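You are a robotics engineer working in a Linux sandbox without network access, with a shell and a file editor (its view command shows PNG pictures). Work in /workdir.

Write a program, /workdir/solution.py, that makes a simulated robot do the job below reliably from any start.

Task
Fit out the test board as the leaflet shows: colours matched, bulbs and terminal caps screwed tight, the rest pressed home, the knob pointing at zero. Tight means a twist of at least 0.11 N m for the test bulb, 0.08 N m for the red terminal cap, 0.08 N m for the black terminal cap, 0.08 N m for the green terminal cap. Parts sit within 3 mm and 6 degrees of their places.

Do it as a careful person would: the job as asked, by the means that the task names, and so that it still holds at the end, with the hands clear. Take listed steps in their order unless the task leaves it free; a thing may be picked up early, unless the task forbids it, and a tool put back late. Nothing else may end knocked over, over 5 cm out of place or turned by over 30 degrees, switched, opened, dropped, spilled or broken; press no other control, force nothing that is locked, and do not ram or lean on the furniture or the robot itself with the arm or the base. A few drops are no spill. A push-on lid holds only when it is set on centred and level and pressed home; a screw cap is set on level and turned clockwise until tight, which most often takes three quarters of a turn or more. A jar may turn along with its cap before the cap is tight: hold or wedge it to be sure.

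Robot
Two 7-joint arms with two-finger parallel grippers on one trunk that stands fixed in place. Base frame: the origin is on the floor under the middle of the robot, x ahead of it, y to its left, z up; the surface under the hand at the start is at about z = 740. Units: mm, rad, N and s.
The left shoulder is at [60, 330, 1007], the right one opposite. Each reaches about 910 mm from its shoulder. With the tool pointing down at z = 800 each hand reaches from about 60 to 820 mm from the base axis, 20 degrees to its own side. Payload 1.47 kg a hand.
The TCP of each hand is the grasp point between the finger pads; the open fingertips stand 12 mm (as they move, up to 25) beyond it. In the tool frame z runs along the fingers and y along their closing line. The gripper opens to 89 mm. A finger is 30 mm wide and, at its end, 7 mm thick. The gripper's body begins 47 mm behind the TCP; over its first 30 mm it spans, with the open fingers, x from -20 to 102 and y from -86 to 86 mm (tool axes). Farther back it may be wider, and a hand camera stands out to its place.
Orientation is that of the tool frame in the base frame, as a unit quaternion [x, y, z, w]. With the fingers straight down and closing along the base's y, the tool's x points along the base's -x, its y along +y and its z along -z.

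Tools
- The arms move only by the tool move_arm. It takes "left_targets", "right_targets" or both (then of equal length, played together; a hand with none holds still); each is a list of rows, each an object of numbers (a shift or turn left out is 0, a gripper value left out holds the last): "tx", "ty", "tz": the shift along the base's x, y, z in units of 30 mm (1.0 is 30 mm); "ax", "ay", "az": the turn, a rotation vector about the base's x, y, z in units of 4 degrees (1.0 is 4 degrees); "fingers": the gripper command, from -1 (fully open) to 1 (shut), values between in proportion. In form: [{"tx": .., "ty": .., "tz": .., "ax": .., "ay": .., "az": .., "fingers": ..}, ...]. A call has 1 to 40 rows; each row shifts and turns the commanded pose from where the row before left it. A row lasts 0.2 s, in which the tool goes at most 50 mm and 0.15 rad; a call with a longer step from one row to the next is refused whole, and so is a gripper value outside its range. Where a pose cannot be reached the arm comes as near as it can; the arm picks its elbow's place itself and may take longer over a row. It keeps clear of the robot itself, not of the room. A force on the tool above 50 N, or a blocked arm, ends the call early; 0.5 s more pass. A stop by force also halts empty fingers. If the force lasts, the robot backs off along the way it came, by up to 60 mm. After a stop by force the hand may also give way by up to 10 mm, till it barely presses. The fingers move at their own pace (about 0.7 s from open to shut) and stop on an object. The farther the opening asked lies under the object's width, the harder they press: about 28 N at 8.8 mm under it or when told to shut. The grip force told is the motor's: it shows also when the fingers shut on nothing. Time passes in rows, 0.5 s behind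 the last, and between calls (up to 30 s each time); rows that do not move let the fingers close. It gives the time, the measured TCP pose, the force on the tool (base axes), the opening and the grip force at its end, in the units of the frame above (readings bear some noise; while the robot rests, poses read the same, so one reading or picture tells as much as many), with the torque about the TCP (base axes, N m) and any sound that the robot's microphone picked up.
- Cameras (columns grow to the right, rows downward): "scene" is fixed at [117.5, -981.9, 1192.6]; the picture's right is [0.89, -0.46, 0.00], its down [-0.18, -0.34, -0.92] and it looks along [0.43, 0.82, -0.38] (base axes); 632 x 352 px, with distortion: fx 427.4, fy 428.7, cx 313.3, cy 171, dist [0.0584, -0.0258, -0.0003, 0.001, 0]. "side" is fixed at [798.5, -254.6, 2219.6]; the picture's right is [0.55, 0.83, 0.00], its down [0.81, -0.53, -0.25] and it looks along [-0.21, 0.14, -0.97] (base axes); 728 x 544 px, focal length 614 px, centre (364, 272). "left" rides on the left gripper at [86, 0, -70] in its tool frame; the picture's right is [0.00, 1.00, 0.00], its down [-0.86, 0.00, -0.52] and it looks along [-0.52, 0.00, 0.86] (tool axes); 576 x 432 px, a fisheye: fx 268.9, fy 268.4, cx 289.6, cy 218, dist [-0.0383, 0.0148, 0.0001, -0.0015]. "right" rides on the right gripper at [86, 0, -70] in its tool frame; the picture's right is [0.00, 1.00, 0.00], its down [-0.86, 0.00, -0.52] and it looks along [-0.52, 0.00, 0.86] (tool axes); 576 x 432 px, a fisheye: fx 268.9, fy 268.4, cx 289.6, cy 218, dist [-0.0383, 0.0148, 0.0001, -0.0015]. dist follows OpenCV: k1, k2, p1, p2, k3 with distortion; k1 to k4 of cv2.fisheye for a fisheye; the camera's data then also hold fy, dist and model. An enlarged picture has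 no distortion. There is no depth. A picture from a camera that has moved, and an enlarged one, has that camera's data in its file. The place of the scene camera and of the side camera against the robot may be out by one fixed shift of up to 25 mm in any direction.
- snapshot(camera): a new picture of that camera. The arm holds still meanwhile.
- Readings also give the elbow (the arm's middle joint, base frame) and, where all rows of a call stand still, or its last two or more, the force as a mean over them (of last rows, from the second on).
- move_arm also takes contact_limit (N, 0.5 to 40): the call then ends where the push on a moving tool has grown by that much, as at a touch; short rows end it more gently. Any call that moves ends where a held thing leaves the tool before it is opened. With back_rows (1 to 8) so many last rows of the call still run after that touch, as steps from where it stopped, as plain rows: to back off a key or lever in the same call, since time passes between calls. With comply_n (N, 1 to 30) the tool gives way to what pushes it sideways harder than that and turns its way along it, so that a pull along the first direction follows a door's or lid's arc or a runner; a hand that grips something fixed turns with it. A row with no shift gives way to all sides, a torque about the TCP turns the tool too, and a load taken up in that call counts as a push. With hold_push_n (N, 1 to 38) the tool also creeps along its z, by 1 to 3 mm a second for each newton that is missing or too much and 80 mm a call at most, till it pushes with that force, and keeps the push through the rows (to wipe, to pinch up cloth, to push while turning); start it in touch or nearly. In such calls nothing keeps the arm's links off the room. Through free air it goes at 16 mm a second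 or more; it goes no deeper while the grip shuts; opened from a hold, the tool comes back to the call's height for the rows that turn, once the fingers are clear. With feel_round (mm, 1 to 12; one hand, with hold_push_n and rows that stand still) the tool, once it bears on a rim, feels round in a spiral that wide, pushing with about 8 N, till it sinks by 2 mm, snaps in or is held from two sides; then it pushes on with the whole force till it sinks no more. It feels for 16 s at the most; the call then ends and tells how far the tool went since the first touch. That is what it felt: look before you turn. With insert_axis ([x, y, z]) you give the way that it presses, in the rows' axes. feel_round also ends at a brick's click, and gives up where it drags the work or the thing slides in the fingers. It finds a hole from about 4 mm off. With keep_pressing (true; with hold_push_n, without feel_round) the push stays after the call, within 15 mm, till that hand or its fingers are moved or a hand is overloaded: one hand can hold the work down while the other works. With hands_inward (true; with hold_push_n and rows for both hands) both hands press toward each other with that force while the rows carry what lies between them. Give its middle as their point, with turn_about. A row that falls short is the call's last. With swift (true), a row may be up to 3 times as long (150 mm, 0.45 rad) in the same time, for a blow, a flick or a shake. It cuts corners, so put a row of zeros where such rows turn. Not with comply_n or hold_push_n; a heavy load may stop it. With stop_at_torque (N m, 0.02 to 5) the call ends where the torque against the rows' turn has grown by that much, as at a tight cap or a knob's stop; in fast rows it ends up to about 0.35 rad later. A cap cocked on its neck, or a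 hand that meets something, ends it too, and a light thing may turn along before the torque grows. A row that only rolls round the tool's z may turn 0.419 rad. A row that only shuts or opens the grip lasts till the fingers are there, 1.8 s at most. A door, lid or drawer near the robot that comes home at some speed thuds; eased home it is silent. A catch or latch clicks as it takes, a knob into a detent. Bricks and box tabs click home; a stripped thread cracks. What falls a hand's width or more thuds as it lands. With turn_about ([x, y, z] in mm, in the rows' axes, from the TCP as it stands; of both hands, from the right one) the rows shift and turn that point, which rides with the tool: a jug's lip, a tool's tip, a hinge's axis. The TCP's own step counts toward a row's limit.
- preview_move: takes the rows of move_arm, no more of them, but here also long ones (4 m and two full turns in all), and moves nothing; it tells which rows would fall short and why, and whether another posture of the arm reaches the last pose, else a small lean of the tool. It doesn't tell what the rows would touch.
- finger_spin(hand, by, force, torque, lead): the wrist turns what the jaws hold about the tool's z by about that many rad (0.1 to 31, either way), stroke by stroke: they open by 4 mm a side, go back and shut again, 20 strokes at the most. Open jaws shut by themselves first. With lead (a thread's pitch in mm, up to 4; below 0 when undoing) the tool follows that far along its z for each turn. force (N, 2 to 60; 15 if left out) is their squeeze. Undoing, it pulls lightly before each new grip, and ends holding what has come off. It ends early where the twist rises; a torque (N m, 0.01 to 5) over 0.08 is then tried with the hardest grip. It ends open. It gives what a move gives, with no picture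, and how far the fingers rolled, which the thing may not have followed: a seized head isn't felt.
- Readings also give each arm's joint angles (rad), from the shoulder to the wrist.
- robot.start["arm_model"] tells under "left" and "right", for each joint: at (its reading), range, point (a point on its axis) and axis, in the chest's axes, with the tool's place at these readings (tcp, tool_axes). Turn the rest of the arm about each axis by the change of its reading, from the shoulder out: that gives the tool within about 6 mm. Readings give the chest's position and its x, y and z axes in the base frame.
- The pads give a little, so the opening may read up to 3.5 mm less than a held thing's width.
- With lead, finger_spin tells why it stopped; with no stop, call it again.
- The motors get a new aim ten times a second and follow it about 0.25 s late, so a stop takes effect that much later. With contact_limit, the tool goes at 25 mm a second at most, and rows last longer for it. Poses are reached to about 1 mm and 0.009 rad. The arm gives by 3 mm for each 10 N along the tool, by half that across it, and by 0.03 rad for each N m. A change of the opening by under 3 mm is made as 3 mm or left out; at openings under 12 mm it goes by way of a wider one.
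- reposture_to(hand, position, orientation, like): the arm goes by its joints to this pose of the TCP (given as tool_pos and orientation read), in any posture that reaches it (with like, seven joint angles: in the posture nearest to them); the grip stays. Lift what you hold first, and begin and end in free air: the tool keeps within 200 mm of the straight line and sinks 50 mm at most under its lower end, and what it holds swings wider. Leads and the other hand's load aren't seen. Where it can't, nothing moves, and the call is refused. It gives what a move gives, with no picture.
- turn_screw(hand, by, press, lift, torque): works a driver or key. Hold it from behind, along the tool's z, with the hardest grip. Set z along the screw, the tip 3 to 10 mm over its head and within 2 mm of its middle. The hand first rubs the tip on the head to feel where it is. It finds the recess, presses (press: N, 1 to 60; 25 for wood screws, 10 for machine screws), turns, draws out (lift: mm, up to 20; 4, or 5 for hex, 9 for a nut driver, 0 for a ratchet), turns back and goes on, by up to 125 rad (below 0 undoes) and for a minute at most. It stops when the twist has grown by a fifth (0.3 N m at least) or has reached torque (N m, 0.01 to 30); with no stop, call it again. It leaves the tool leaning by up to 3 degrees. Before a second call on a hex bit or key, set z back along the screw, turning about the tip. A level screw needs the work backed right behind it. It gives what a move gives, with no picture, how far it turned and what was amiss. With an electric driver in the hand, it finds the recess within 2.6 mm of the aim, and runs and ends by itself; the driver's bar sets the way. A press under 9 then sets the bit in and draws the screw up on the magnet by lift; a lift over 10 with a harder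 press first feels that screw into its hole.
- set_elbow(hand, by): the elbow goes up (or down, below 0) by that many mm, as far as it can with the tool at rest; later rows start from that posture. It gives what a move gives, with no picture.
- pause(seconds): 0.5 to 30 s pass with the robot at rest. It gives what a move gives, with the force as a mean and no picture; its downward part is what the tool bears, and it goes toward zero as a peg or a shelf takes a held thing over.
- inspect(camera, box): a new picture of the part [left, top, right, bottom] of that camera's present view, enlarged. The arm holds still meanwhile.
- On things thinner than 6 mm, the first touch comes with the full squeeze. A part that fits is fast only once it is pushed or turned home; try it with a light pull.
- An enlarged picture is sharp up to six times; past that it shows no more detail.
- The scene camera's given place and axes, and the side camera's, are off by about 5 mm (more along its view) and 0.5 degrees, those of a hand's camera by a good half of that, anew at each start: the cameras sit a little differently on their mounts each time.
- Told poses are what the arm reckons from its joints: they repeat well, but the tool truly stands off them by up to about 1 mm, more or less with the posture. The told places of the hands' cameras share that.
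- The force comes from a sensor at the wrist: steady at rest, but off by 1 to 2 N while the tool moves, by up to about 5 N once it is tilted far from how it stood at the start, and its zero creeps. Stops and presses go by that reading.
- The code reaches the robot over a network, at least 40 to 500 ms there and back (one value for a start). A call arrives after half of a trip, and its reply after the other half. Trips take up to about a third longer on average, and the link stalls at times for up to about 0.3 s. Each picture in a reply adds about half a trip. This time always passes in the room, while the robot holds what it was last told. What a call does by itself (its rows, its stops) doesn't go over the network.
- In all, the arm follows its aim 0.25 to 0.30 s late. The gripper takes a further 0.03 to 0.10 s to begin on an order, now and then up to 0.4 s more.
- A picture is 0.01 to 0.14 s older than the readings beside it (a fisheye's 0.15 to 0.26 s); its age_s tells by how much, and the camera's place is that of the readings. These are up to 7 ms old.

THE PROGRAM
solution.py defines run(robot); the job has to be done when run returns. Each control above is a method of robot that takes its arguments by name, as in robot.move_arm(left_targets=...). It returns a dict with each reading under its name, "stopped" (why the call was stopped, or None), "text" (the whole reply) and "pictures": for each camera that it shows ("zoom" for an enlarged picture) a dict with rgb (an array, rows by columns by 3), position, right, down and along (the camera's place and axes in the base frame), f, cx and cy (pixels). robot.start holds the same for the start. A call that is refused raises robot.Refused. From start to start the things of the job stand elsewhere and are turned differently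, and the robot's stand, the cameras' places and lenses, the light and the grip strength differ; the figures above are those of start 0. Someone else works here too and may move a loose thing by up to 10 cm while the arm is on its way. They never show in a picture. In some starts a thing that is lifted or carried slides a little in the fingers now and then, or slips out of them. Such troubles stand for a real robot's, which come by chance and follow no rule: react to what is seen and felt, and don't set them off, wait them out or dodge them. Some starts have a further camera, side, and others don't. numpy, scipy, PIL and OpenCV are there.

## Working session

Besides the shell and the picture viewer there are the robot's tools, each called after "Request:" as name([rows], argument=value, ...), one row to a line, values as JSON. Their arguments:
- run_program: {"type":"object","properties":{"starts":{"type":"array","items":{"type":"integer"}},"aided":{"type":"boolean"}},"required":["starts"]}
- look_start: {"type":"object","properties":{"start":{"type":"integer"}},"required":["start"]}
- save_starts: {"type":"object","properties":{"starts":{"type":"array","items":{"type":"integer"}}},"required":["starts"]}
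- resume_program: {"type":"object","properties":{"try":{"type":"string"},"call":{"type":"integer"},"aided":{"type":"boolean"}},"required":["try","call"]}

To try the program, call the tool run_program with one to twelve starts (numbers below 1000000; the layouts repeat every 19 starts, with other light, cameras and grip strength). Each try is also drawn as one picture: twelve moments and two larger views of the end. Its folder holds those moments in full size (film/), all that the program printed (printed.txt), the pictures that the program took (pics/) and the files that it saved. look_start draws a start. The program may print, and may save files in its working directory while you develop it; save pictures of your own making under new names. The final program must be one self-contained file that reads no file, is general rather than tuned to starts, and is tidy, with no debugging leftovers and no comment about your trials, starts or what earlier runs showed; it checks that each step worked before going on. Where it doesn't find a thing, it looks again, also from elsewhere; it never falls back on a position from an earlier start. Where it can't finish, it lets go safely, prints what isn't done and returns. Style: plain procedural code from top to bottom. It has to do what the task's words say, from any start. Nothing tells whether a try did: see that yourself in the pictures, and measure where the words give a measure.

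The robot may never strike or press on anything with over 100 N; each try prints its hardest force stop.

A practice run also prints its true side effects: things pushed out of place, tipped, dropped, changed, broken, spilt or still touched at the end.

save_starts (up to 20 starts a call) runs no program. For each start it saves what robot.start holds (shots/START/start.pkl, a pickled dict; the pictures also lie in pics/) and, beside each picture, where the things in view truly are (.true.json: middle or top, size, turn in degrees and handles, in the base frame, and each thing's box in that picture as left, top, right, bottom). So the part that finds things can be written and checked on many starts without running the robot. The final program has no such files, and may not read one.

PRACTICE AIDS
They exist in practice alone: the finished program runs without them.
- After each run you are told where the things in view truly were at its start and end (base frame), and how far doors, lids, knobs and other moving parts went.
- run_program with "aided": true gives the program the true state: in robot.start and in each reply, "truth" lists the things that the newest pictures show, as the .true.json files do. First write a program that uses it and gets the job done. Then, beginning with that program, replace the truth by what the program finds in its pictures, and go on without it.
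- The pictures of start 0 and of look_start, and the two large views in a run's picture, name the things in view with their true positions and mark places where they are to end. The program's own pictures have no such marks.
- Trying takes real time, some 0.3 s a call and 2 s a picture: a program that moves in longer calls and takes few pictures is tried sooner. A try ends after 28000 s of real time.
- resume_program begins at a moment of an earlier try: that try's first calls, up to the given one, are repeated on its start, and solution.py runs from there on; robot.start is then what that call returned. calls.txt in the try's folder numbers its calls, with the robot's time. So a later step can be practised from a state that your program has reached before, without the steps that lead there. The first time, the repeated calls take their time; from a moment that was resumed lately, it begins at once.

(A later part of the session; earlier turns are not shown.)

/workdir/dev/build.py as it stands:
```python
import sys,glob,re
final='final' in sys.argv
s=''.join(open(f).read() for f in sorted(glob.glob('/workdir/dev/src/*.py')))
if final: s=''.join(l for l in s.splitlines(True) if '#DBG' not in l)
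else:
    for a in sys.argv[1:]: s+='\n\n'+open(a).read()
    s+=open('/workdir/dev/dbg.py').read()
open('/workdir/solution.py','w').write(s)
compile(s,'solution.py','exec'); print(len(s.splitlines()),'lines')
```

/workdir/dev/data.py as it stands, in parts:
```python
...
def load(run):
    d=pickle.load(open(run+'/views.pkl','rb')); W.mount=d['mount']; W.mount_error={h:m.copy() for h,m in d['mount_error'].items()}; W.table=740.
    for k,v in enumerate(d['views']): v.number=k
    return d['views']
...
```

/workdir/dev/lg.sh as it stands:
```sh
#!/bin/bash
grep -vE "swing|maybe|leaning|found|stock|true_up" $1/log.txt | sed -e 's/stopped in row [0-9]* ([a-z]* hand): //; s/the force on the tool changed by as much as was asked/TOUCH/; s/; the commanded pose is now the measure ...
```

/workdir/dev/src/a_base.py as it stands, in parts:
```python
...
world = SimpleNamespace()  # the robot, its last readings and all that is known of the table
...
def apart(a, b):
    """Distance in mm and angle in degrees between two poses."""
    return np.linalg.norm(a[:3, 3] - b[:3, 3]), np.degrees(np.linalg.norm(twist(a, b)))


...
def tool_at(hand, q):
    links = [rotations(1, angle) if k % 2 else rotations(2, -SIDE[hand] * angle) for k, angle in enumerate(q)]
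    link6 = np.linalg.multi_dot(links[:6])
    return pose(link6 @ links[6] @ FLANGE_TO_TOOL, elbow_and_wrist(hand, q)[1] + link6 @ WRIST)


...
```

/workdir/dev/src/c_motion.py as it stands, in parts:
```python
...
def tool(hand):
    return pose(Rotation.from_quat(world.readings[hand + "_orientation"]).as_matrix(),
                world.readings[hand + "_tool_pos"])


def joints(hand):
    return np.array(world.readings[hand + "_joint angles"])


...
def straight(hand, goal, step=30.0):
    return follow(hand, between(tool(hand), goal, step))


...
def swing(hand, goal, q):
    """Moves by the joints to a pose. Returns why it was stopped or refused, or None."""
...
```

Request:
run_program(starts=[20,23,25,26,28,29,31,33])

```text
start 20: the program ran to its end; ended at 1891 s after 854 calls; force stops 0; side effects: none; picture: runs/016_start20/film.png
truly, at the start (base frame, mm): test bulb middle [853.0, 258.0, 759.0], turned 64.0 degrees; test bulb middle [779.0, 150.0, 759.0], turned -40.0 degrees; fuse carrier middle [553.0, -390.0, 752.0], turned 111.0 degrees; fuse carrier middle [467.0, -291.0, 752.0], turned -52.0 degrees; black capacitor middle [699.0, 126.0, 752.0], turned -105.0 degrees; shorting link middle [447.0, 69.0, 746.0], turned -75.0 degrees; yellow capacitor middle [601.0, 135.0, 753.0], turned 96.0 degrees; shorting link middle [778.0, 391.0, 746.0], turned 28.0 degrees; blue capacitor middle [813.0, 38.0, 755.0], turned 149.0 degrees; shorting link middle [564.0, 402.0, 746.0], turned -123.0 degrees; red capacitor middle [441.0, 185.0, 756.0], turned -59.0 degrees; shorting link middle [543.0, 107.0, 746.0], turned -98.0 degrees; regulator knob middle [512.0, -465.0, 749.0], turned -40.0 degrees; orange lens middle [597.0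, -490.0, 748.0], turned -23.0 degrees; green lens middle [622.0, -579.0, 748.0], turned 117.0 degrees; red terminal cap middle [586.0, -308.0, 749.0], turned -104.0 degrees
truly, at the end (base frame, mm): test bulb middle [699.0, 35.0, 816.0], turned -55.0 degrees; test bulb middle [699.0, -45.0, 816.0], turned 99.0 degrees; fuse carrier middle [697.0, -195.0, 796.0], turned 90.0 degrees; fuse carrier middle [697.0, -250.0, 796.0], turned 90.0 degrees; black capacitor middle [631.0, 43.0, 805.0], turned 90.0 degrees; shorting link middle [547.0, 43.0, 793.0], turned 90.0 degrees; yellow capacitor middle [631.0, -13.0, 807.0], turned 90.0 degrees; shorting link middle [548.0, -125.0, 793.0], turned 90.0 degrees; blue capacitor middle [631.0, -69.0, 808.0], turned 90.0 degrees; shorting link middle [567.0, -13.0, 793.0], turned 90.0 degrees; red capacitor middle [631.0, -125.0, 810.0], turned 90.0 degrees; shorting link middle [567.0, -69.0, 793.0], turned 90.0 degrees; regulator knob middle [617.0, -199.0, 786.0], turned -90.0 degrees; orange lens middle [637.0, -261.0, 783.0], turned -76.0 degrees; green lens middle [599.0, -261.0, 783.0], turned 146.0 degrees; red terminal cap middle [551.0, -177.0, 791.0], turned -161.0 degrees
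Setback: the bulb has to be taken otherwise
Setback: the orange lens could not be gripped
The board is fitted out.
cpu 79

start 23: the program ran to its end; ended at 1879 s after 874 calls; force stops 0; side effects: none; picture: runs/016_start23/film.png
truly, at the start (base frame, mm): test bulb middle [739.0, 418.0, 764.0], turned -38.0 degrees; test bulb middle [852.0, 344.0, 759.0], turned -13.0 degrees; fuse carrier middle [683.0, -297.0, 754.0], turned -8.0 degrees; fuse carrier middle [404.0, -207.0, 752.0], turned -79.0 degrees; black capacitor middle [527.0, 312.0, 752.0], turned -75.0 degrees; shorting link middle [431.0, 601.0, 746.0], turned -40.0 degrees; yellow capacitor middle [667.0, 313.0, 753.0], turned 68.0 degrees; shorting link middle [513.0, 562.0, 746.0], turned -14.0 degrees; blue capacitor middle [714.0, 290.0, 755.0], turned 84.0 degrees; shorting link middle [652.0, 589.0, 746.0], turned 155.0 degrees; red capacitor middle [755.0, 545.0, 756.0], turned -58.0 degrees; shorting link middle [404.0, 267.0, 746.0], turned -24.0 degrees; regulator knob middle [476.0, -164.0, 749.0], turned -113.0 degrees; orange lens middle [394.0, -23.0, 748.0], turned -80.0 degrees; green lens middle [664.0, -378.0, 748.0], turned 96.0 degrees; red terminal cap middle [411.0, -102.0, 749.0], turned 99.0 degrees
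truly, at the end (base frame, mm): test bulb middle [649.0, 235.0, 816.0], turned 19.0 degrees; test bulb middle [649.0, 155.0, 816.0], turned -43.0 degrees; fuse carrier middle [647.0, -50.0, 796.0], turned 90.0 degrees; fuse carrier middle [646.0, 5.0, 796.0], turned -90.0 degrees; black capacitor middle [581.0, 243.0, 805.0], turned 90.0 degrees; shorting link middle [516.0, 131.0, 793.0], turned 90.0 degrees; yellow capacitor middle [581.0, 188.0, 807.0], turned -90.0 degrees; shorting link middle [516.0, 187.0, 793.0], turned 90.0 degrees; blue capacitor middle [581.0, 131.0, 808.0], turned 90.0 degrees; shorting link middle [497.0, 75.0, 793.0], turned 90.0 degrees; red capacitor middle [581.0, 75.0, 810.0], turned 90.0 degrees; shorting link middle [497.0, 243.0, 793.0], turned -90.0 degrees; regulator knob middle [567.0, 1.0, 786.0], turned -90.0 degrees; orange lens middle [587.0, -61.0, 783.0], turned -78.0 degrees; green lens middle [549.0, -61.0, 783.0], turned 128.0 degrees; red terminal cap middle [501.0, 23.0, 791.0], turned 107.0 degrees
Setback: the yellow capacitor did not go in
Setback: the yellow capacitor did not go in
Setback: the green terminal cap is not where it was
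The board is fitted out.
cpu 82

start 25: the program ran to its end; ended at 1764 s after 813 calls; force stops 0; side effects: none; picture: runs/016_start25/film.png
truly, at the start (base frame, mm): test bulb middle [560.0, 325.0, 782.0], turned -90.0 degrees; test bulb middle [701.0, 272.0, 759.0], turned 29.0 degrees; fuse carrier middle [311.0, -230.0, 752.0], turned 30.0 degrees; fuse carrier middle [536.0, -513.0, 752.0], turned 99.0 degrees; black capacitor middle [521.0, 432.0, 752.0], turned 160.0 degrees; shorting link middle [413.0, 159.0, 746.0], turned -106.0 degrees; yellow capacitor middle [305.0, 408.0, 753.0], turned 61.0 degrees; shorting link middle [288.0, 307.0, 746.0], turned 1.0 degrees; blue capacitor middle [440.0, 423.0, 755.0], turned 139.0 degrees; shorting link middle [699.0, 142.0, 746.0], turned 92.0 degrees; red capacitor middle [311.0, 151.0, 756.0], turned -118.0 degrees; shorting link middle [243.0, -94.0, 746.0], turned -173.0 degrees; regulator knob middle [356.0, -385.0, 749.0], turned -116.0 degrees; orange lens middle [542.0, -286.0, 748.0], turned 175.0 degrees; green lens middle [295.0, -379.0, 748.0], turned 96.0 degrees; red terminal cap middle [381.0, -297.0, 749.0], turned 61.0 degrees
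truly, at the end (base frame, mm): test bulb middle [549.0, 85.0, 816.0], turned -111.0 degrees; test bulb middle [549.0, 5.0, 816.0], turned 13.0 degrees; fuse carrier middle [547.0, -145.0, 796.0], turned 90.0 degrees; fuse carrier middle [547.0, -200.0, 796.0], turned 90.0 degrees; black capacitor middle [481.0, 93.0, 805.0], turned 90.0 degrees; shorting link middle [398.0, -75.0, 793.0], turned -90.0 degrees; yellow capacitor middle [481.0, 38.0, 807.0], turned -90.0 degrees; shorting link middle [417.0, -19.0, 793.0], turned -89.0 degrees; blue capacitor middle [481.0, -19.0, 808.0], turned 90.0 degrees; shorting link middle [397.0, 93.0, 793.0], turned 90.0 degrees; red capacitor middle [481.0, -75.0, 810.0], turned -90.0 degrees; shorting link middle [416.0, 37.0, 793.0], turned 90.0 degrees; regulator knob middle [467.0, -149.0, 786.0], turned -89.0 degrees; orange lens middle [487.0, -211.0, 783.0], turned -123.0 degrees; green lens middle [449.0, -211.0, 783.0], turned 125.0 degrees; red terminal cap middle [401.0, -127.0, 791.0], turned 64.0 degrees
The board is fitted out.
cpu 96

start 26: the program ran to its end; ended at 1966 s after 837 calls; force stops 0; side effects: none; picture: runs/016_start26/film.png
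truly, at the start (base frame, mm): test bulb middle [739.0, 583.0, 759.0], turned -154.0 degrees; test bulb middle [660.0, 385.0, 782.0], turned -90.0 degrees; fuse carrier middle [745.0, -139.0, 752.0], turned -22.0 degrees; fuse carrier middle [628.0, -386.0, 752.0], turned -176.0 degrees; black capacitor middle [396.0, 461.0, 752.0], turned -71.0 degrees; shorting link middle [414.0, 299.0, 746.0], turned -102.0 degrees; yellow capacitor middle [419.0, 52.0, 753.0], turned -97.0 degrees; shorting link middle [378.0, 384.0, 746.0], turned 44.0 degrees; blue capacitor middle [425.0, 225.0, 755.0], turned -111.0 degrees; shorting link middle [731.0, 328.0, 746.0], turned 74.0 degrees; red capacitor middle [468.0, 553.0, 756.0], turned 127.0 degrees; shorting link middle [727.0, 175.0, 746.0], turned 143.0 degrees; regulator knob middle [542.0, -297.0, 749.0], turned 94.0 degrees; orange lens middle [496.0, -252.0, 748.0], turned 27.0 degrees; green lens middle [447.0, -162.0, 748.0], turned 74.0 degrees; red terminal cap middle [415.0, -209.0, 749.0], turned -72.0 degrees
truly, at the end (base frame, mm): test bulb middle [422.0, 66.0, 758.0], turned 103.0 degrees; test bulb middle [649.0, 235.0, 816.0], turned -111.0 degrees; fuse carrier middle [647.0, -50.0, 796.0], turned 90.0 degrees; fuse carrier middle [647.0, 5.0, 796.0], turned -90.0 degrees; black capacitor middle [581.0, 244.0, 805.0], turned -90.0 degrees; shorting link middle [516.0, 187.0, 793.0], turned 90.0 degrees; yellow capacitor middle [581.0, 187.0, 807.0], turned -90.0 degrees; shorting link middle [516.0, 131.0, 793.0], turned 91.0 degrees; blue capacitor middle [581.0, 133.0, 808.0], turned -90.0 degrees; shorting link middle [497.0, 243.0, 793.0], turned -91.0 degrees; red capacitor middle [581.0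, 75.0, 810.0], turned 90.0 degrees; shorting link middle [407.0, 164.0, 746.0], turned 154.0 degrees; regulator knob middle [542.0, -297.0, 749.0], turned 94.0 degrees; orange lens middle [496.0, -252.0, 748.0], turned 27.0 degrees; green lens middle [549.0, -61.0, 783.0], turned 103.0 degrees; red terminal cap middle [501.0, 23.0, 791.0], turned -39.0 degrees
Setback: something is in the way of the bulb
Setback: something is in the way of the bulb
Setback: something is in the way of the bulb
Setback: something is in the way of the bulb
Setback: something is in the way of the bulb
Setback: something is in the way of the bulb
Setback: something is in the way of the bulb
Setback: something is in the way of the bulb
Setback: the bulb is not where it was
Setback: the blue capacitor could not be gripped
Setback: something is in the way of the link
Setback: something is in the way of the link
Setback: something is in the way of the link
Setback: something is in the way of the link
Setback: something is in the way of the link
Setback: something is in the way of the link
Setback: something is in the way of the link
Setback: something is in the way of the link
Setback: something is in the way of the link
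Setback: something is in the way of the link
Setback: something is in the way of the link
Setback: something is in the way of the link
Setback: something is in the way of the link
Setback: something is in the way of the link
Setback: something is in the way of the link
Setback: something is in the way of the link
Setback: something is in the way of the link
Setback: something is in the way of the link
Setback: something is in the way of the link
Setback: something is in the way of the link
Setback: something is in the way of the link
Setback: something is in the way of the link
Setback: something is in the way of the link
Setback: something is in the way of the link
Setback: something is in the way of the link
Setback: something is in the way of the link
Setback: something is in the way of the link
Setback: something is in the way of the link
Setback: something is in the way of the link
Setback: something is in the way of the link
Not done: bulb, link, knob, orange lens
cpu 88

start 28: the program ran to its end; ended at 2326 s after 1010 calls; force stops 0; side effects: none; picture: runs/016_start28/film.png
truly, at the start (base frame, mm): test bulb middle [586.0, 373.0, 759.0], turned 166.0 degrees; test bulb middle [710.0, 185.0, 782.0], turned -90.0 degrees; fuse carrier middle [662.0, -323.0, 752.0], turned -21.0 degrees; fuse carrier middle [459.0, -184.0, 752.0], turned -6.0 degrees; black capacitor middle [570.0, 131.0, 752.0], turned 87.0 degrees; shorting link middle [820.0, 228.0, 746.0], turned -123.0 degrees; yellow capacitor middle [627.0, 129.0, 753.0], turned 116.0 degrees; shorting link middle [846.0, 157.0, 746.0], turned 150.0 degrees; blue capacitor middle [450.0, 113.0, 755.0], turned -2.0 degrees; shorting link middle [766.0, 117.0, 746.0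], turned -109.0 degrees; red capacitor middle [412.0, 39.0, 756.0], turned 105.0 degrees; shorting link middle [836.0, 70.0, 746.0], turned 149.0 degrees; regulator knob middle [598.0, -436.0, 749.0], turned -74.0 degrees; orange lens middle [469.0, -288.0, 748.0], turned -107.0 degrees; green lens middle [442.0, -328.0, 748.0], turned -145.0 degrees; red terminal cap middle [516.0, -332.0, 749.0], turned -114.0 degrees
truly, at the end (base frame, mm): test bulb middle [699.0, -45.0, 816.0], turned -6.0 degrees; test bulb middle [699.0, 35.0, 816.0], turned -81.0 degrees; fuse carrier middle [697.0, -250.0, 796.0], turned 90.0 degrees; fuse carrier middle [697.0, -195.0, 796.0], turned 90.0 degrees; black capacitor middle [572.0, 132.0, 752.0], turned 86.0 degrees; shorting link middle [567.0, -13.0, 793.0], turned -90.0 degrees; yellow capacitor middle [627.0, 128.0, 753.0], turned 118.0 degrees; shorting link middle [547.0, 43.0, 793.0], turned -90.0 degrees; blue capacitor middle [631.0, -69.0, 808.0], turned -90.0 degrees; shorting link middle [761.0, 91.0, 746.0], turned -107.0 degrees; red capacitor middle [631.0, -125.0, 810.0], turned 90.0 degrees; shorting link middle [567.0, -69.0, 793.0], turned -90.0 degrees; regulator knob middle [617.0, -199.0, 786.0], turned -90.0 degrees; orange lens middle [637.0, -261.0, 783.0], turned -106.0 degrees; green lens middle [599.0, -261.0, 783.0], turned -145.0 degrees; red terminal cap middle [551.0, -177.0, 791.0], turned -76.0 degrees
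Setback: the left hand was stopped on its way
Setback: the left hand was stopped on its way
Setback: the left hand was stopped on its way
Setback: the black capacitor cannot be reached
Setback: the black capacitor cannot be reached
Setback: the black capacitor cannot be reached
Setback: the black capacitor cannot be reached
Setback: the black capacitor cannot be reached
Setback: the black capacitor cannot be reached
Setback: the black capacitor cannot be reached
Setback: the black capacitor cannot be reached
Setback: the black capacitor cannot be reached
Setback: the yellow capacitor could not be gripped
Setback: the yellow capacitor could not be gripped
Setback: the yellow capacitor could not be gripped
Setback: the yellow capacitor could not be gripped
Setback: the yellow capacitor could not be gripped
Setback: the yellow capacitor could not be gripped
Setback: the yellow capacitor could not be gripped
Setback: the yellow capacitor could not be gripped
Setback: the yellow capacitor could not be gripped
Setback: the link could not be gripped
Setback: the link has to be taken otherwise
Setback: the link could not be gripped
Setback: the link slipped out of the fingers
Setback: the link could not be gripped
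Setback: the link has to be taken otherwise
Setback: the link has to be taken otherwise
Setback: the link could not be gripped
Setback: the link cannot be reached
Setback: the link cannot be reached
Setback: the link cannot be reached
Setback: the link cannot be reached
Setback: the link cannot be reached
Setback: the link cannot be reached
Setback: the link cannot be reached
Setback: the link cannot be reached
Setback: the link cannot be reached
Setback: the link cannot be reached
Not done: black capacitor, yellow capacitor, link
cpu 232

start 29: the program ran to its end; ended at 1900 s after 818 calls; force stops 1, the hardest at 50 N; side effects: none; picture: runs/016_start29/film.png
truly, at the start (base frame, mm): test bulb middle [510.0, 325.0, 782.0], turned -90.0 degrees; test bulb middle [591.0, 153.0, 759.0], turned 43.0 degrees; fuse carrier middle [572.0, -285.0, 752.0], turned -84.0 degrees; fuse carrier middle [602.0, -135.0, 752.0], turned 12.0 degrees; black capacitor middle [373.0, 154.0, 752.0], turned -27.0 degrees; shorting link middle [413.0, 407.0, 746.0], turned -75.0 degrees; yellow capacitor middle [675.0, 285.0, 753.0], turned -142.0 degrees; shorting link middle [240.0, 315.0, 746.0], turned -78.0 degrees; blue capacitor middle [596.0, 261.0, 755.0], turned -93.0 degrees; shorting link middle [263.0, 35.0, 746.0], turned 40.0 degrees; red capacitor middle [232.0, 418.0, 756.0], turned -84.0 degrees; shorting link middle [501.0, 178.0, 746.0], turned 38.0 degrees; regulator knob middle [351.0, -394.0, 749.0], turned 79.0 degrees; orange lens middle [245.0, -166.0, 748.0], turned -135.0 degrees; green lens middle [613.0, -365.0, 748.0], turned 129.0 degrees; red terminal cap middle [278.0, -370.0, 749.0], turned -97.0 degrees
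truly, at the end (base frame, mm): test bulb middle [499.0, 85.0, 816.0], turned -112.0 degrees; test bulb middle [499.0, 5.0, 816.0], turned 50.0 degrees; fuse carrier middle [497.0, -145.0, 796.0], turned -90.0 degrees; fuse carrier middle [497.0, -200.0, 796.0], turned -90.0 degrees; black capacitor middle [431.0, 93.0, 805.0], turned -90.0 degrees; shorting link middle [366.0, 37.0, 793.0], turned 89.0 degrees; yellow capacitor middle [431.0, 37.0, 807.0], turned 90.0 degrees; shorting link middle [367.0, -19.0, 793.0], turned -90.0 degrees; blue capacitor middle [431.0, -19.0, 808.0], turned 90.0 degrees; shorting link middle [347.0, 93.0, 793.0], turned -90.0 degrees; red capacitor middle [431.0, -75.0, 810.0], turned -90.0 degrees; shorting link middle [348.0, -75.0, 793.0], turned -89.0 degrees; regulator knob middle [417.0, -149.0, 786.0], turned -90.0 degrees; orange lens middle [437.0, -211.0, 783.0], turned -15.0 degrees; green lens middle [399.0, -211.0, 783.0], turned -81.0 degrees; red terminal cap middle [351.0, -127.0, 791.0], turned -58.0 degrees
Setback: the right hand was stopped on its way
Setback: the right hand was stopped on its way
Setback: the right hand was stopped on its way
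Setback: the link has to be taken otherwise
Setback: the link could not be gripped
Setback: the knob slipped out of the fingers
The board is fitted out.
cpu 119

start 31: the program ran to its end; ended at 3146 s after 1371 calls; force stops 0; side effects: none; picture: runs/016_start31/film.png
truly, at the start (base frame, mm): test bulb middle [518.0, 280.0, 759.0], turned 161.0 degrees; test bulb middle [720.0, 225.0, 758.0], turned -85.0 degrees; fuse carrier middle [491.0, -435.0, 752.0], turned 1.0 degrees; fuse carrier middle [619.0, -417.0, 752.0], turned -160.0 degrees; black capacitor middle [373.0, 420.0, 752.0], turned -5.0 degrees; shorting link middle [871.0, 305.0, 746.0], turned 128.0 degrees; yellow capacitor middle [392.0, 36.0, 753.0], turned -67.0 degrees; shorting link middle [610.0, 254.0, 746.0], turned -168.0 degrees; blue capacitor middle [594.0, 555.0, 755.0], turned -41.0 degrees; shorting link middle [787.0, 398.0, 746.0], turned -72.0 degrees; red capacitor middle [416.0, 232.0, 756.0], turned 156.0 degrees; shorting link middle [808.0, 283.0, 746.0], turned 148.0 degrees; regulator knob middle [482.0, -336.0, 749.0], turned -43.0 degrees; orange lens middle [538.0, -225.0, 748.0], turned 0.0 degrees; green lens middle [600.0, -186.0, 748.0], turned -174.0 degrees; red terminal cap middle [411.0, -48.0, 749.0], turned -29.0 degrees
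truly, at the end (base frame, mm): test bulb middle [649.0, 105.0, 816.0], turned -18.0 degrees; test bulb middle [649.0, 185.0, 816.0], turned 20.0 degrees; fuse carrier middle [646.0, -100.0, 796.0], turned 90.0 degrees; fuse carrier middle [646.0, -45.0, 796.0], turned -90.0 degrees; black capacitor middle [581.0, 194.0, 805.0], turned 90.0 degrees; shorting link middle [516.0, 137.0, 793.0], turned -91.0 degrees; yellow capacitor middle [581.0, 137.0, 807.0], turned 90.0 degrees; shorting link middle [516.0, 81.0, 793.0], turned -89.0 degrees; blue capacitor middle [581.0, 81.0, 808.0], turned 90.0 degrees; shorting link middle [497.0, 25.0, 793.0], turned -90.0 degrees; red capacitor middle [581.0, 25.0, 810.0], turned -90.0 degrees; shorting link middle [497.0, 193.0, 793.0], turned 90.0 degrees; regulator knob middle [567.0, -49.0, 786.0], turned -84.0 degrees; orange lens middle [587.0, -111.0, 783.0], turned 62.0 degrees; green lens middle [549.0, -111.0, 783.0], turned -142.0 degrees; red terminal cap middle [501.0, -27.0, 791.0], turned -23.0 degrees
Setback: the fuse is not fast in its seat
Setback: the fuse did not go in
Setback: the fuse did not go in
Setback: the fuse did not go in
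Setback: the fuse did not go in
Setback: the fuse did not go in
Setback: the fuse did not go in
Setback: the fuse did not go in
Setback: the fuse did not go in
Setback: something is in the way of the bulb
Setback: something is in the way of the bulb
Setback: something is in the way of the bulb
Setback: the bulb slipped out of the fingers
Setback: the bulb slipped out of the fingers
Setback: the bulb is not fast in its seat
Setback: no bulb was found
Setback: no bulb was found
Setback: no bulb was found
Setback: no bulb was found
Setback: no bulb was found
Setback: no bulb was found
Setback: no bulb was found
Setback: the yellow capacitor could not be gripped
Setback: the left hand was stopped on its way
Setback: the left hand was stopped on its way
Setback: the left hand was stopped on its way
Setback: the left hand was stopped on its way
Setback: the left hand was stopped on its way
Setback: the link cannot be reached
Not done: fuse, bulb, the knob's pointer
cpu 132

start 33: the program ran to its end; ended at 2096 s after 1029 calls; force stops 0; side effects: tb link3 on the floor; tb block was pushed out of place; tb block is still touched; picture: runs/016_start33/film.png
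truly, at the start (base frame, mm): test bulb middle [719.0, 430.0, 759.0], turned 6.0 degrees; test bulb middle [679.0, 299.0, 758.0], turned -49.0 degrees; fuse carrier middle [652.0, -396.0, 754.0], turned -126.0 degrees; fuse carrier middle [561.0, -314.0, 752.0], turned -115.0 degrees; black capacitor middle [661.0, 256.0, 776.0], turned -160.0 degrees; shorting link middle [518.0, 166.0, 746.0], turned -114.0 degrees; yellow capacitor middle [382.0, -159.0, 753.0], turned 72.0 degrees; shorting link middle [680.0, 175.0, 746.0], turned 110.0 degrees; blue capacitor middle [415.0, 161.0, 755.0], turned -151.0 degrees; shorting link middle [333.0, 245.0, 746.0], turned -36.0 degrees; red capacitor middle [358.0, 79.0, 756.0], turned -7.0 degrees; shorting link middle [395.0, 420.0, 746.0], turned -110.0 degrees; regulator knob middle [561.0, -407.0, 749.0], turned -61.0 degrees; orange lens middle [607.0, -518.0, 748.0], turned -158.0 degrees; green lens middle [472.0, -593.0, 748.0], turned 92.0 degrees; red terminal cap middle [476.0, -267.0, 749.0], turned 6.0 degrees
truly, at the end (base frame, mm): test bulb middle [599.0, 85.0, 816.0], turned 73.0 degrees; test bulb middle [599.0, 5.0, 816.0], turned 93.0 degrees; fuse carrier middle [596.0, -200.0, 796.0], turned 90.0 degrees; fuse carrier middle [596.0, -145.0, 796.0], turned 90.0 degrees; black capacitor middle [201.0, 549.0, 776.0], turned -6.0 degrees; shorting link middle [467.0, -19.0, 793.0], turned -90.0 degrees; yellow capacitor middle [531.0, 37.0, 807.0], turned -90.0 degrees; shorting link middle [466.0, 37.0, 793.0], turned 90.0 degrees; blue capacitor middle [531.0, -19.0, 808.0], turned -90.0 degrees; shorting link middle [448.0, 93.0, 793.0], turned -90.0 degrees; red capacitor middle [529.0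, -86.0, 815.0], turned -89.0 degrees; shorting link middle [171.0, 242.0, 14.0], turned 37.0 degrees; regulator knob middle [517.0, -149.0, 786.0], turned -89.0 degrees; orange lens middle [537.0, -211.0, 783.0], turned -156.0 degrees; green lens middle [499.0, -211.0, 783.0], turned -179.0 degrees; red terminal cap middle [451.0, -127.0, 791.0], turned -47.0 degrees
Setback: the left hand was stopped on its way
Setback: the left hand was stopped on its way
Setback: the left hand was stopped on its way
Setback: the bulb is not where it was
Setback: no black capacitor was found
Setback: no black capacitor was found
Setback: no black capacitor was found
Setback: no black capacitor was found
Setback: no black capacitor was found
Setback: no black capacitor was found
Setback: no black capacitor was found
Setback: no black capacitor was found
Setback: no black capacitor was found
Setback: the yellow capacitor could not be gripped
Setback: the red capacitor is not fast in its seat
Setback: no red capacitor was found
Setback: no red capacitor was found
Setback: no red capacitor was found
Setback: no red capacitor was found
Setback: no red capacitor was found
Setback: no red capacitor was found
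Setback: no red capacitor was found
Setback: no red capacitor was found
Setback: the link is not where it was
Setback: the link could not be gripped
Setback: the link could not be gripped
Setback: the link could not be gripped
Setback: the link could not be gripped
Setback: the link could not be gripped
Setback: the link could not be gripped
Setback: the link is not where it was
Setback: no link was found
Setback: no link was found
Setback: no link was found
Setback: no link was found
Setback: no link was found
Setback: no link was found
Setback: no link was found
Setback: no link was found
Setback: no link was found
Not done: black capacitor, red capacitor, link
cpu 116
```

```bash
cd /workdir; cp -r dev/src dev/src_016; bash dev/lg.sh runs/016_start26 | grep -v "sink\|eased" | grep -n -B22 -A12 -m1 "SETBACK"
```

```text
49-[155 346] right {cl4} [647.5 -49.4 838.6] F [-0.5, -0.5, 0.3] w 0.00 TOUCH
50-[155 346] touch at 0.07 ['snap']
51-[158 349] seated fuse 0.76 [-0.33 0.04 0.24] [ 0.02 -0.07 0.3 ]
52-[158 349] PICK bulb left axial [660.08 384.99 781.98] cost 0.11 z [ 0.01 0. -1. ] w 45.11 63.11
53-[161 355] hover bulb fit 1.35 1.16 moved [-0.71 -0.32 -0.01] [ 0.1 0.14 -0.38]
54-[162 361] left {cl5} [657.8 383.7 811.6] F [0.0, -0.4, 0.4] w 62.90 
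55-[164 365] SET bulb left [649.12 235.26 778.27] cost 0.03
56-[166 368] grip bulb left 1 fit 0.97 foot moved [ 0.22 -0.59 -0.02] turned [0.79 0.19 0.08] 
57-[167 372] left {cl5} [648.1 235.6 869.5] F [-0.3, -0.2, 0.1] w 44.40 
58-[167 372] over [ 0.47 -0.02 24.01]
59-[175 383] grip bulb left 1 fit 0.78 foot moved [-1.12 0.37 0.3 ] turned [ 0.06 -1.01 0.12] 
60-[178 462] > finger_spin left {'by': 22, 'force': 15, 'torque': 0.15, 'lead': 3.6} [649. 235. 848.8] F [-0.4, 0.2, 0.2] w 64.80 fingers rolled: 17.767 | strokes: 8 | stopped: the twist at the wrist ros
61-[181 471] left {cl4} [649.5 235. 878.1] F [-0.1, -0.3, 1.2] w 0.00 TOUCH
62-[181 471] touch at 0.50 []
63-[184 475] seated bulb 1.01 [-0.19 -0.15 0.61] [-0.44 0.42 -0.07]
64-[184 475] PICK bulb left carry [738.04 584.02 759.63] cost 24.14 z [ 0.12 -0.19 -0.97] w 45.27 63.27
65-[187 479] hover bulb fit 1.25 0.83 moved [ 0.09 -0.05 -0.5 ] [-0.29 -0.32 2.91]
66-[188 485] left {cl5} [728.3 597.9 775.9] F [-0.3, -0.2, 0.6] w 63.30 
67-[191 490] grip bulb left 1 fit 0.75 foot moved [-1.81 0.39 3.4 ] turned [-0.13 -2.55 0.17] SLID
68-[191 490] PUT bulb left [424.3 167.7 752.56] z [ 0.13 0.23 -0.96]
69-[195 500] grip bulb left 1 fit 0.86 foot moved [-0.66 0.14 1.09] turned [-0.1 -1.51 0.06] 
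70-[196 503] left {cl4} [398.1 120.7 795. ] F [-0.6, -0.5, 1.2] w 43.70 TOUCH
71:[197 506] SETBACK something is in the way of the bulb
72-[198 506] grip bulb left 1 fit 0.82 foot moved [ 1.44 -0.37 -2.19] turned [ 0.12 2.38 -0.16] SLID
73-[198 506] PUT bulb left [424.3 167.7 752.56] z [ 0.11 0.2 -0.97]
74-[200 508] grip bulb left 1 fit 0.84 foot moved [ 0.11 0.72 -0.28] turned [0.02 0.6 0.42] 
75-[201 512] left {cl4} [397.9 120.6 793.7] F [-0.3, -0.2, 0.4] w 43.70 TOUCH
76-[202 514] SETBACK something is in the way of the bulb
77-[203 514] grip bulb left 1 fit 0.86 foot moved [-1.03 0.34 1.26] turned [-0.15 -1.72 0.02] 
78-[203 514] PUT bulb left [424.3 167.7 752.56] z [ 0.11 0.2 -0.97]
79-[205 517] grip bulb left 1 fit 0.81 foot moved [-1.71 0.18 2.64] turned [-0.06 -2.71 0.02] SLID
80-[206 520] left {cl4} [397.7 120.8 793.6] F [-0.7, -0.3, 1.0] w 43.70 TOUCH
81-[207 523] SETBACK something is in the way of the bulb
82-[208 523] grip bulb left 1 fit 0.82 foot moved [-0.1 -0.11 0.37] turned [-0.05 -0.12 -0.05] 
83-[208 523] PUT bulb left [424.3 167.7 752.56] z [ 0.14 0.24 -0.96]
```

View /workdir/runs/016_start20/film.png

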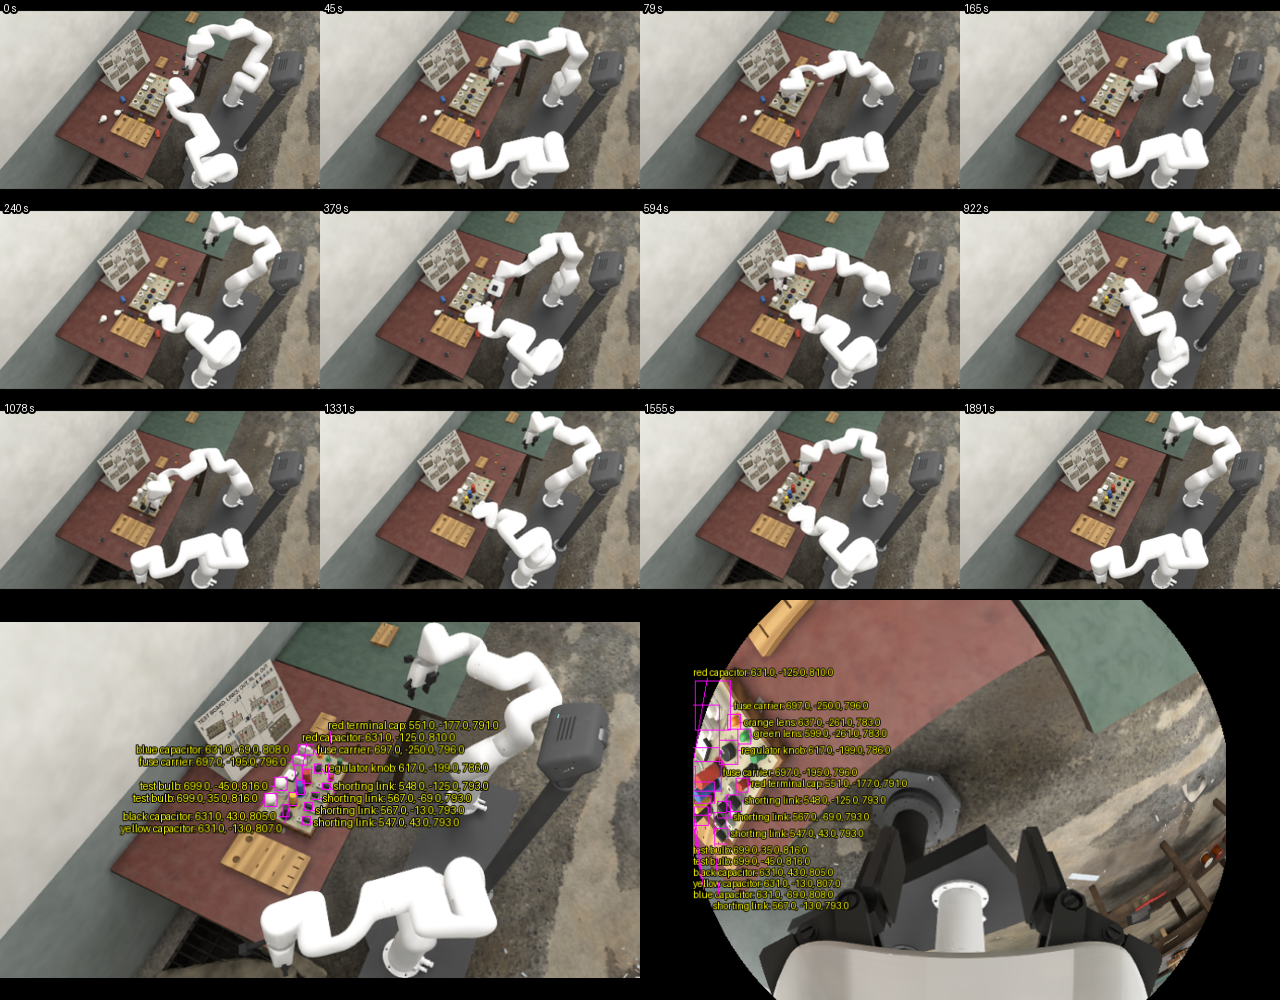

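```bash
cd /workdir && cat dev/ev.py | head -40; grep -E "found|stock" runs/016_start26/log.txt | cut -c1-140 | head -50; python3 dev/ev.py runs/016_start26 420 4 191 195 200 205
```

```text
import sys; sys.path.insert(0,'/workdir/dev')
from data import *
K={k.name:k for k in S.KINDS}
def events(run):
    out=[]
    with open(run+'/events.pkl','rb') as f:
        while True:
            try: out.append(pickle.load(f))
            except EOFError: return out
def setup(run):
    V=load(run); files=sorted(glob.glob(run+'/pics/*_zoom.png'),key=lambda f:int(f.split('/')[-1].split('_')[0]))
    def get(k):
        V[k].rgb=cv2.imread(files[k])[:,:,::-1].copy(); return V[k]
    me=W.mount_error; W.cast={}; S.balance_colours([get(k) for k in range(24)]); W.mount_error=me
    return get
def label(im,t): cv2.putText(im,t,(2,11),0,0.38,(255,255,0),1,cv2.LINE_AA); return im
if __name__=='__main__':
    run,size,cols=sys.argv[1],int(sys.argv[2]),int(sys.argv[3]); get=setup(run); calls=[int(a) for a in sys.argv[4:]]
    ims=[label(draw(get(k),K[e['kind']],e['pose'],size),f"{e['call']} {e['name']} {e['fit']:.2f}") for e in events(run) if e['call'] in calls for k in e['views']]
    mont(ims,cols,'/workdir/pics/a.png')
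[71 134]   found black capacitor [396.91 460.88 752.52] axis [ 0.32 -0.95 -0.  ] share 0.66 fit 1.05
[71 134]   found knob [ 542.49 -296.81  749.16] axis [-0.  0.  1.] share 0.64 fit 1.23
[71 134]   found link [727.72 175.13 745.78] axis [ 0.8 -0.6 -0. ] share 0.74 fit 1.39
[71 134]   found link [378.22 383.94 745.83] axis [-0.71 -0.7   0.  ] share 0.77 fit 1.38
[71 134]   found link [731.45 328.49 745.87] axis [-0.27 -0.96  0.  ] share 0.76 fit 1.45
[71 134]   found link [414.6  299.25 745.99] axis [ 0.21  0.98 -0.  ] share 0.76 fit 1.33
[71 134]   found black terminal cap [ 430.65 -122.24  748.66] axis [0. 0. 1.] share 0.51 fit 1.07
[71 134]   found blue capacitor [425.84 224.6  754.77] axis [-0.35 -0.94 -0.  ] share 0.75 fit 1.18
[71 134]   found green terminal cap [ 583.61 -233.67  748.88] axis [-0.  0.  1.] share 0.70 fit 1.13
[71 134]   found green lens [ 447.43 -161.93  748.  ] axis [-0.  0.  1.] share 0.59 fit 1.62
[71 134]   found orange lens [ 496.1  -251.73  748.29] axis [-0.  0.  1.] share 0.67 fit 1.71
[71 134]   found red capacitor [467.76 552.57 756.06] axis [-0.6  0.8  0. ] share 0.75 fit 1.21
[71 134]   found red terminal cap [ 414.87 -209.55  749.05] axis [ 0. -0.  1.] share 0.83 fit 1.17
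[71 134]   found bulb [738.04 584.02 759.63] axis [-0.52  0.83  0.19] share 0.86 fit 1.25
[71 134]   found fuse [ 745.69 -138.5   751.79] axis [ 0.88 -0.35 -0.31] share 0.72 fit 1.15
[71 134]   found bulb [660.08 384.99 781.98] axis [-0.01 -0.    1.  ] share 0.88 fit 1.35
[71 134]   found fuse [ 628.53 -386.14  751.93] axis [-0.95 -0.07 -0.31] share 0.78 fit 1.02
[71 134]   found yellow capacitor [419.09  51.63 753.44] axis [-0.12 -0.99  0.  ] share 0.72 fit 1.08
[248 593]   stock link [378.22 383.94 745.83] 1.38 1.32 (np.float64(0.4804522900475058), np.float64(0.588764399069543))
[248 593]   stock link [414.6  299.25 745.99] 1.33 1.30 (np.float64(0.23005640090077414), np.float64(0.02864164682455655))
[248 593]   stock blue capacitor [425.84 224.6  754.77] 1.18 0.03 (np.float64(0.1712602164121315), np.float64(2.513541546577652))
[248 593]   stock yellow capacitor [419.09  51.63 753.44] 1.08 1.10 (np.float64(0.42075726377300826), np.float64(2.216235585446031))
[248 593]   found blue capacitor [368.94 176.62 754.89] axis [-0.65 -0.76  0.  ] share 0.81 fit 1.15
[342 795]   stock link [378.22 383.94 745.83] 1.38 1.37 (np.float64(0.6872413209142487), np.float64(0.18716568336139341))
[342 795]   stock link [414.6  299.25 745.99] 1.33 1.32 (np.float64(0.5270747537001798), np.float64(0.2784541478719338))
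[342 795]   found blue capacitor [368.67 176.78 755.  ] axis [-0.65 -0.76  0.01] share 0.81 fit 1.17
```

View /workdir/pics/a.png

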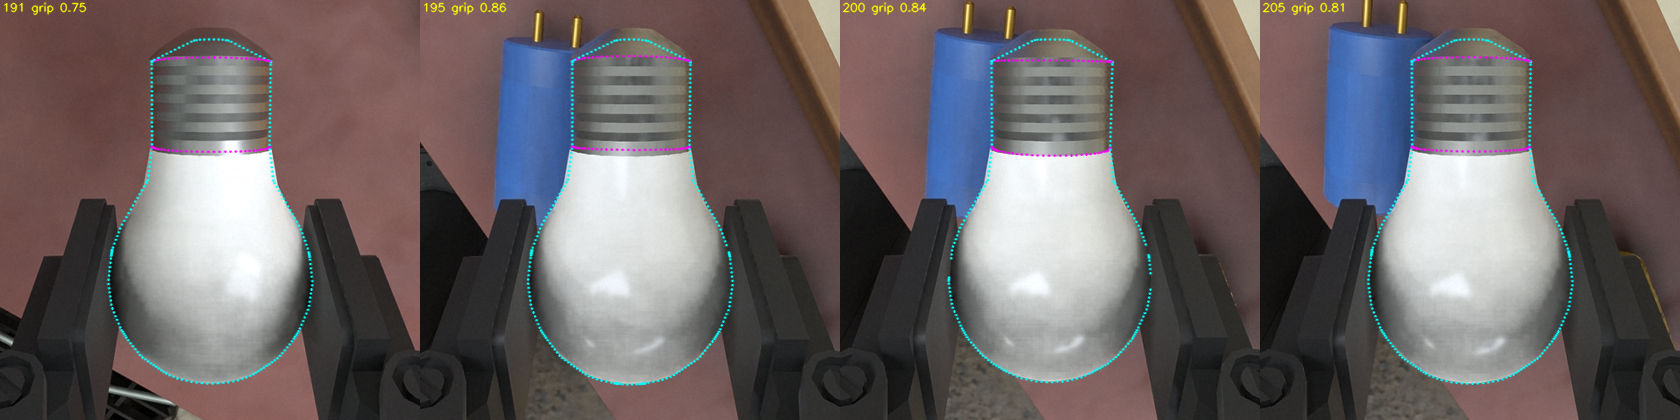

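```bash
cd /workdir && for n in 28 29 31 33; do echo == $n; grep -vE "maybe|leaning|found|stock|sink|eased" runs/016_start$n/log.txt | grep -B7 -A1 "stopped on its way" | cut -c1-330 | head -24; done
```

```text
== 28
[73 154] swing left [410.78 178.52 919.94] dq [ 0.98  0.16  0.02  0.1   0.04 -0.22 -0.96]
[74 156] swing left [ 458.46 -185.15  832.97] dq [ 0.43  1.06  0.1  -1.24 -0.02  0.23 -1.4 ]
[76 159]   hover fuse fit 1.13 1.38 moved [0.24 0.91 0.25] [-0.07 -0.15 -0.09]
[77 164]    > move_arm left {'contact_limit': 5} [ 449.3 -182.9  769.1] F [-0.1, 0.0, 0.5] w 72.20 
[79 168] PASS fuse left side
[79 168] swing left [439.75 -83.41 873.86] dq [-0.05 -0.62 -0.1   1.   -1.79 -0.94  1.05]
[80 172] swing left [430.    15.69 918.31] dq [-0.35  0.22 -0.28 -0.11  0.08 -1.3  -1.15]
[80 172] SETBACK the left hand was stopped on its way
[80 172] PASS fuse left side
[80 172] swing left [430.    15.69 918.31] dq [-0.35  0.22 -0.28 -0.11  0.08 -1.3  -1.15]
[80 172] SETBACK the left hand was stopped on its way
[80 172] PASS fuse left side
[80 172] swing left [430.    15.69 918.31] dq [-0.35  0.22 -0.28 -0.11  0.08 -1.3  -1.15]
[80 172] SETBACK the left hand was stopped on its way
[81 172]   grip fuse left 1 fit 0.58 foot moved [-0.23  0.32 -0.32] turned [-0.02  0.5  -0.06] 
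== 29
[110 217] swing left [430.54 198.66 943.25] dq [-0.42 -0.91 -0.07  1.03  0.01 -0.11  0.6 ]
[111 220] swing left [ 363.09  542.22 1007.  ] dq [-0.97 -0.14  0.01 -0.06  0.02  0.2   0.12]
[112 222] swing right [ 601.73 -135.48  833.02] dq [ 0.38  1.09  0.73 -0.72 -0.45 -0.04 -2.73]
[114 226]   hover fuse fit 1.19 1.36 moved [0.34 0.65 0.01] [-0.   -0.    0.07]
[115 231]    > move_arm right {'contact_limit': 5} [ 593.7 -136.2  768.8] F [-0.8, 0.5, 0.1] w 71.00 
[117 235] PASS fuse right side
[118 237] swing right [511.65 -75.56 904.33] dq [ 0.46 -0.59 -0.58  0.83 -1.27 -1.21  0.91]
[118 237] SETBACK the right hand was stopped on its way
[118 237] PASS fuse right side
[118 237] swing right [511.65 -75.56 904.33] dq [ 0.46 -0.59 -0.58  0.83 -1.27 -1.21  0.91]
[118 237] SETBACK the right hand was stopped on its way
[118 237] PASS fuse right side
[118 237] swing right [511.65 -75.56 904.33] dq [ 0.46 -0.59 -0.58  0.83 -1.27 -1.21  0.91]
[118 237] SETBACK the right hand was stopped on its way
[119 237]   grip fuse right 1 fit 1.00 foot moved [-0.09  0.59 -0.6 ] turned [ 0.15 -0.08 -0.05] 
== 31
[978 2179]   hover link fit 1.40 1.50 moved [ 0.47 -3.46  0.12] [-0.11 -0.04 -0.09]
[979 2184]    > move_arm left {'contact_limit': 5} [788.3 398.7 771.4] F [-0.4, 0.6, 0.3] w 48.60 
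[982 2188]   grip link left 1 fit 1.04 foot moved [-0.14  0.01 -0.86] turned [-0.11 -0.49  0.  ] 
[982 2188] PUT link left [ 424.33 -169.5   745.86] z [ 0.35  0.2  -0.91]
[982 2188] swing right [ 430.39 -174.66  939.75] dq [-0.41 -1.06 -0.07  1.29 -0.   -0.23  0.62]
[983 2192] swing right [ 363.09 -542.22 1007.  ] dq [-1.11 -0.17  0.09 -0.04  0.02  0.21  0.07]
[985 2197] swing left [ 416.81 -173.84  889.86] dq [ 1.49 -0.3  -0.28  0.62 -0.7  -0.24 -2.96]
[985 2197] SETBACK the left hand was stopped on its way
[986 2197]   grip link left 1 fit 1.08 foot moved [ 0.2   0.18 -0.8 ] turned [-0.02 -0.67 -0.15] 
[986 2197] PUT link left [ 424.33 -169.5   745.86] z [ 0.35  0.2  -0.91]
[986 2197] swing left [ 416.81 -173.84  889.86] dq [ 1.49 -0.3  -0.28  0.62 -0.7  -0.24 -2.96]
[986 2197] SETBACK the left hand was stopped on its way
[987 2197]   grip link left 1 fit 1.07 foot moved [-0.22  0.13 -0.45] turned [-0.17 -1.01 -0.13] 
[987 2197] PUT link left [ 424.33 -169.5   745.86] z [ 0.35  0.2  -0.91]
[987 2197] swing left [ 416.81 -173.84  889.86] dq [ 1.49 -0.3  -0.28  0.62 -0.7  -0.24 -2.96]
[987 2197] SETBACK the left hand was stopped on its way
[988 2197]   grip link left 1 fit 1.08 foot moved [ 0.15  0.23 -0.7 ] turned [-0.17 -0.74 -0.22] 
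[988 2197] PUT link left [ 424.33 -169.5   745.86] z [ 0.35  0.2  -0.91]
[988 2197] swing left [ 416.81 -173.84  889.86] dq [ 1.49 -0.3  -0.28  0.62 -0.7  -0.24 -2.96]
[988 2197] SETBACK the left hand was stopped on its way
[989 2197]   grip link left 1 fit 1.10 foot moved [ 0.13  0.18 -0.71] turned [-0.12 -0.91 -0.12] 
[989 2197] PUT link left [ 424.33 -169.5   745.86] z [ 0.35  0.2  -0.91]
[989 2197] swing left [ 416.81 -173.84  889.86] dq [ 1.49 -0.3  -0.28  0.62 -0.7  -0.24 -2.96]
[989 2197] SETBACK the left hand was stopped on its way
== 33
[168 312]   seated fuse 0.81 [-0.25 -0.01  0.46] [ 0.07  0.06 -0.01]
[168 312] PICK bulb left side [717.95 431.12 759.56] cost 11.07 z [-0.1   0.16 -0.98] w 26.00 44.00
[169 314] swing left [742.   392.76 833.18] dq [-0.55  1.26  0.12 -1.62 -1.09  0.51 -2.32]
[171 317]   hover bulb fit 1.33 0.89 moved [ 0.31  0.32 -0.04] [-0.16 -0.15  0.14]
[172 322]    > move_arm left {'contact_limit': 5} [736.  403.  769.5] F [0.7, -0.2, 0.0] w 44.00 
[174 326] PASS bulb left side
[174 326] swing left [430.     7.04 930.9 ] dq [ 0.76 -1.06 -0.15  1.48  1.23 -0.6   2.27]
[174 326] SETBACK the left hand was stopped on its way
[174 326] PASS bulb left side
[174 326] swing left [430.     7.04 930.9 ] dq [ 0.76 -1.06 -0.15  1.48  1.23 -0.6   2.27]
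[174 326] SETBACK the left hand was stopped on its way
[174 326] PASS bulb left side
[174 326] swing left [430.     7.04 930.9 ] dq [ 0.76 -1.06 -0.15  1.48  1.23 -0.6   2.27]
[174 326] SETBACK the left hand was stopped on its way
[175 326]   grip bulb left 1 fit 0.49 foot moved [ 0.23 -0.29  0.06] turned [ 0.06  0.96 -0.49] 
```

```bash
cd /workdir && grep -h "refused" runs/016_start*/log.txt | cut -d']' -f2- | sort | uniq -c | cut -c1-400; for n in 28 29 31 33; do grep -m2 -i "refus" runs/016_start$n/calls.txt | cut -c1-600; done; grep -c "swing" runs/016_start*/log.txt; grep -n -m3 -A3 -i refus runs/016_start29/printed.txt | cut -c1-400; ls runs/016_start29
```

```text
     14  refused it found no way there; nothing moved
runs/016_start20/log.txt:108
runs/016_start23/log.txt:110
runs/016_start25/log.txt:100
runs/016_start26/log.txt:80
runs/016_start28/log.txt:109
runs/016_start29/log.txt:110
runs/016_start31/log.txt:164
runs/016_start33/log.txt:151
calls.txt
events.pkl
film
film.png
log.txt
pics
printed.txt
solution.py
views.pkl
```

```bash
cd /workdir && sed -n '78,83p' runs/016_start28/calls.txt | cut -c1-420; sed -n '117,120p' runs/016_start29/calls.txt | cut -c1-420; sed -n '173,177p' runs/016_start33/calls.txt | cut -c1-420; python3 - <<'E'
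import pickle,numpy as np
d=pickle.load(open('/workdir/shots/0/start.pkl','rb'))
for j in d['arm_model']['left']['joints'] if 'joints' in d['arm_model']['left'] else d['arm_model']['left']: print(j)
E
```

```text
78 166.2 s move_arm
79 168.5 s move_arm
80 171.7 s reposture_to
81 173.3 s inspect
82 177.6 s reposture_to
83 177.9 s inspect
117 235.4 s move_arm
118 237.3 s move_arm
119 238.3 s inspect
120 242.8 s reposture_to
173 323.7 s move_arm
174 325.8 s move_arm
175 326.4 s inspect
176 329.0 s move_arm
177 331.7 s reposture_to
at
range
point
axis
slides
tcp
tool_axes
```

```bash
cd /workdir && cat > dev/e3.py <<'E'
def run(robot):
    world.robot, world.readings, world.sounds = robot, robot.start, []
    world.mount = world.mount_error = {}
    t = robot.start["time"]
    hand, dq = (("left", [-0.35, 0.22, -0.28, -0.11, 0.08, -1.3, -1.15]) if t < 200 else ("right", [0.46, -0.59, -0.58, 0.83, -1.27, -1.21, 0.91]) if t < 300
                else ("left", [0.76, -1.06, -0.15, 1.48, 1.23, -0.6, 2.27]))
    q0 = joints(hand)
    print("from", q0, "to", q0 + dq)
    print("whole", swing(hand, tool_at(hand, q0 + dq), q0 + dq))
    for f in (0.25, 0.5, 0.75, 1.0):
        q = q0 + f * np.array(dq)
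        print(f, swing(hand, tool_at(hand, q), q), joints(hand) - q, tool(hand)[:3, 3])
    if np.abs(joints(hand) - q).max() > 0.3:
        print("rows", straight(hand, tool_at(hand, q)), joints(hand), apart(tool(hand), tool_at(hand, q)))
    print("back", swing(hand, tool_at(hand, q0), q0), joints(hand) - q0)
E
python3 dev/build.py dev/e3.py
```

```text
1988 lines
```

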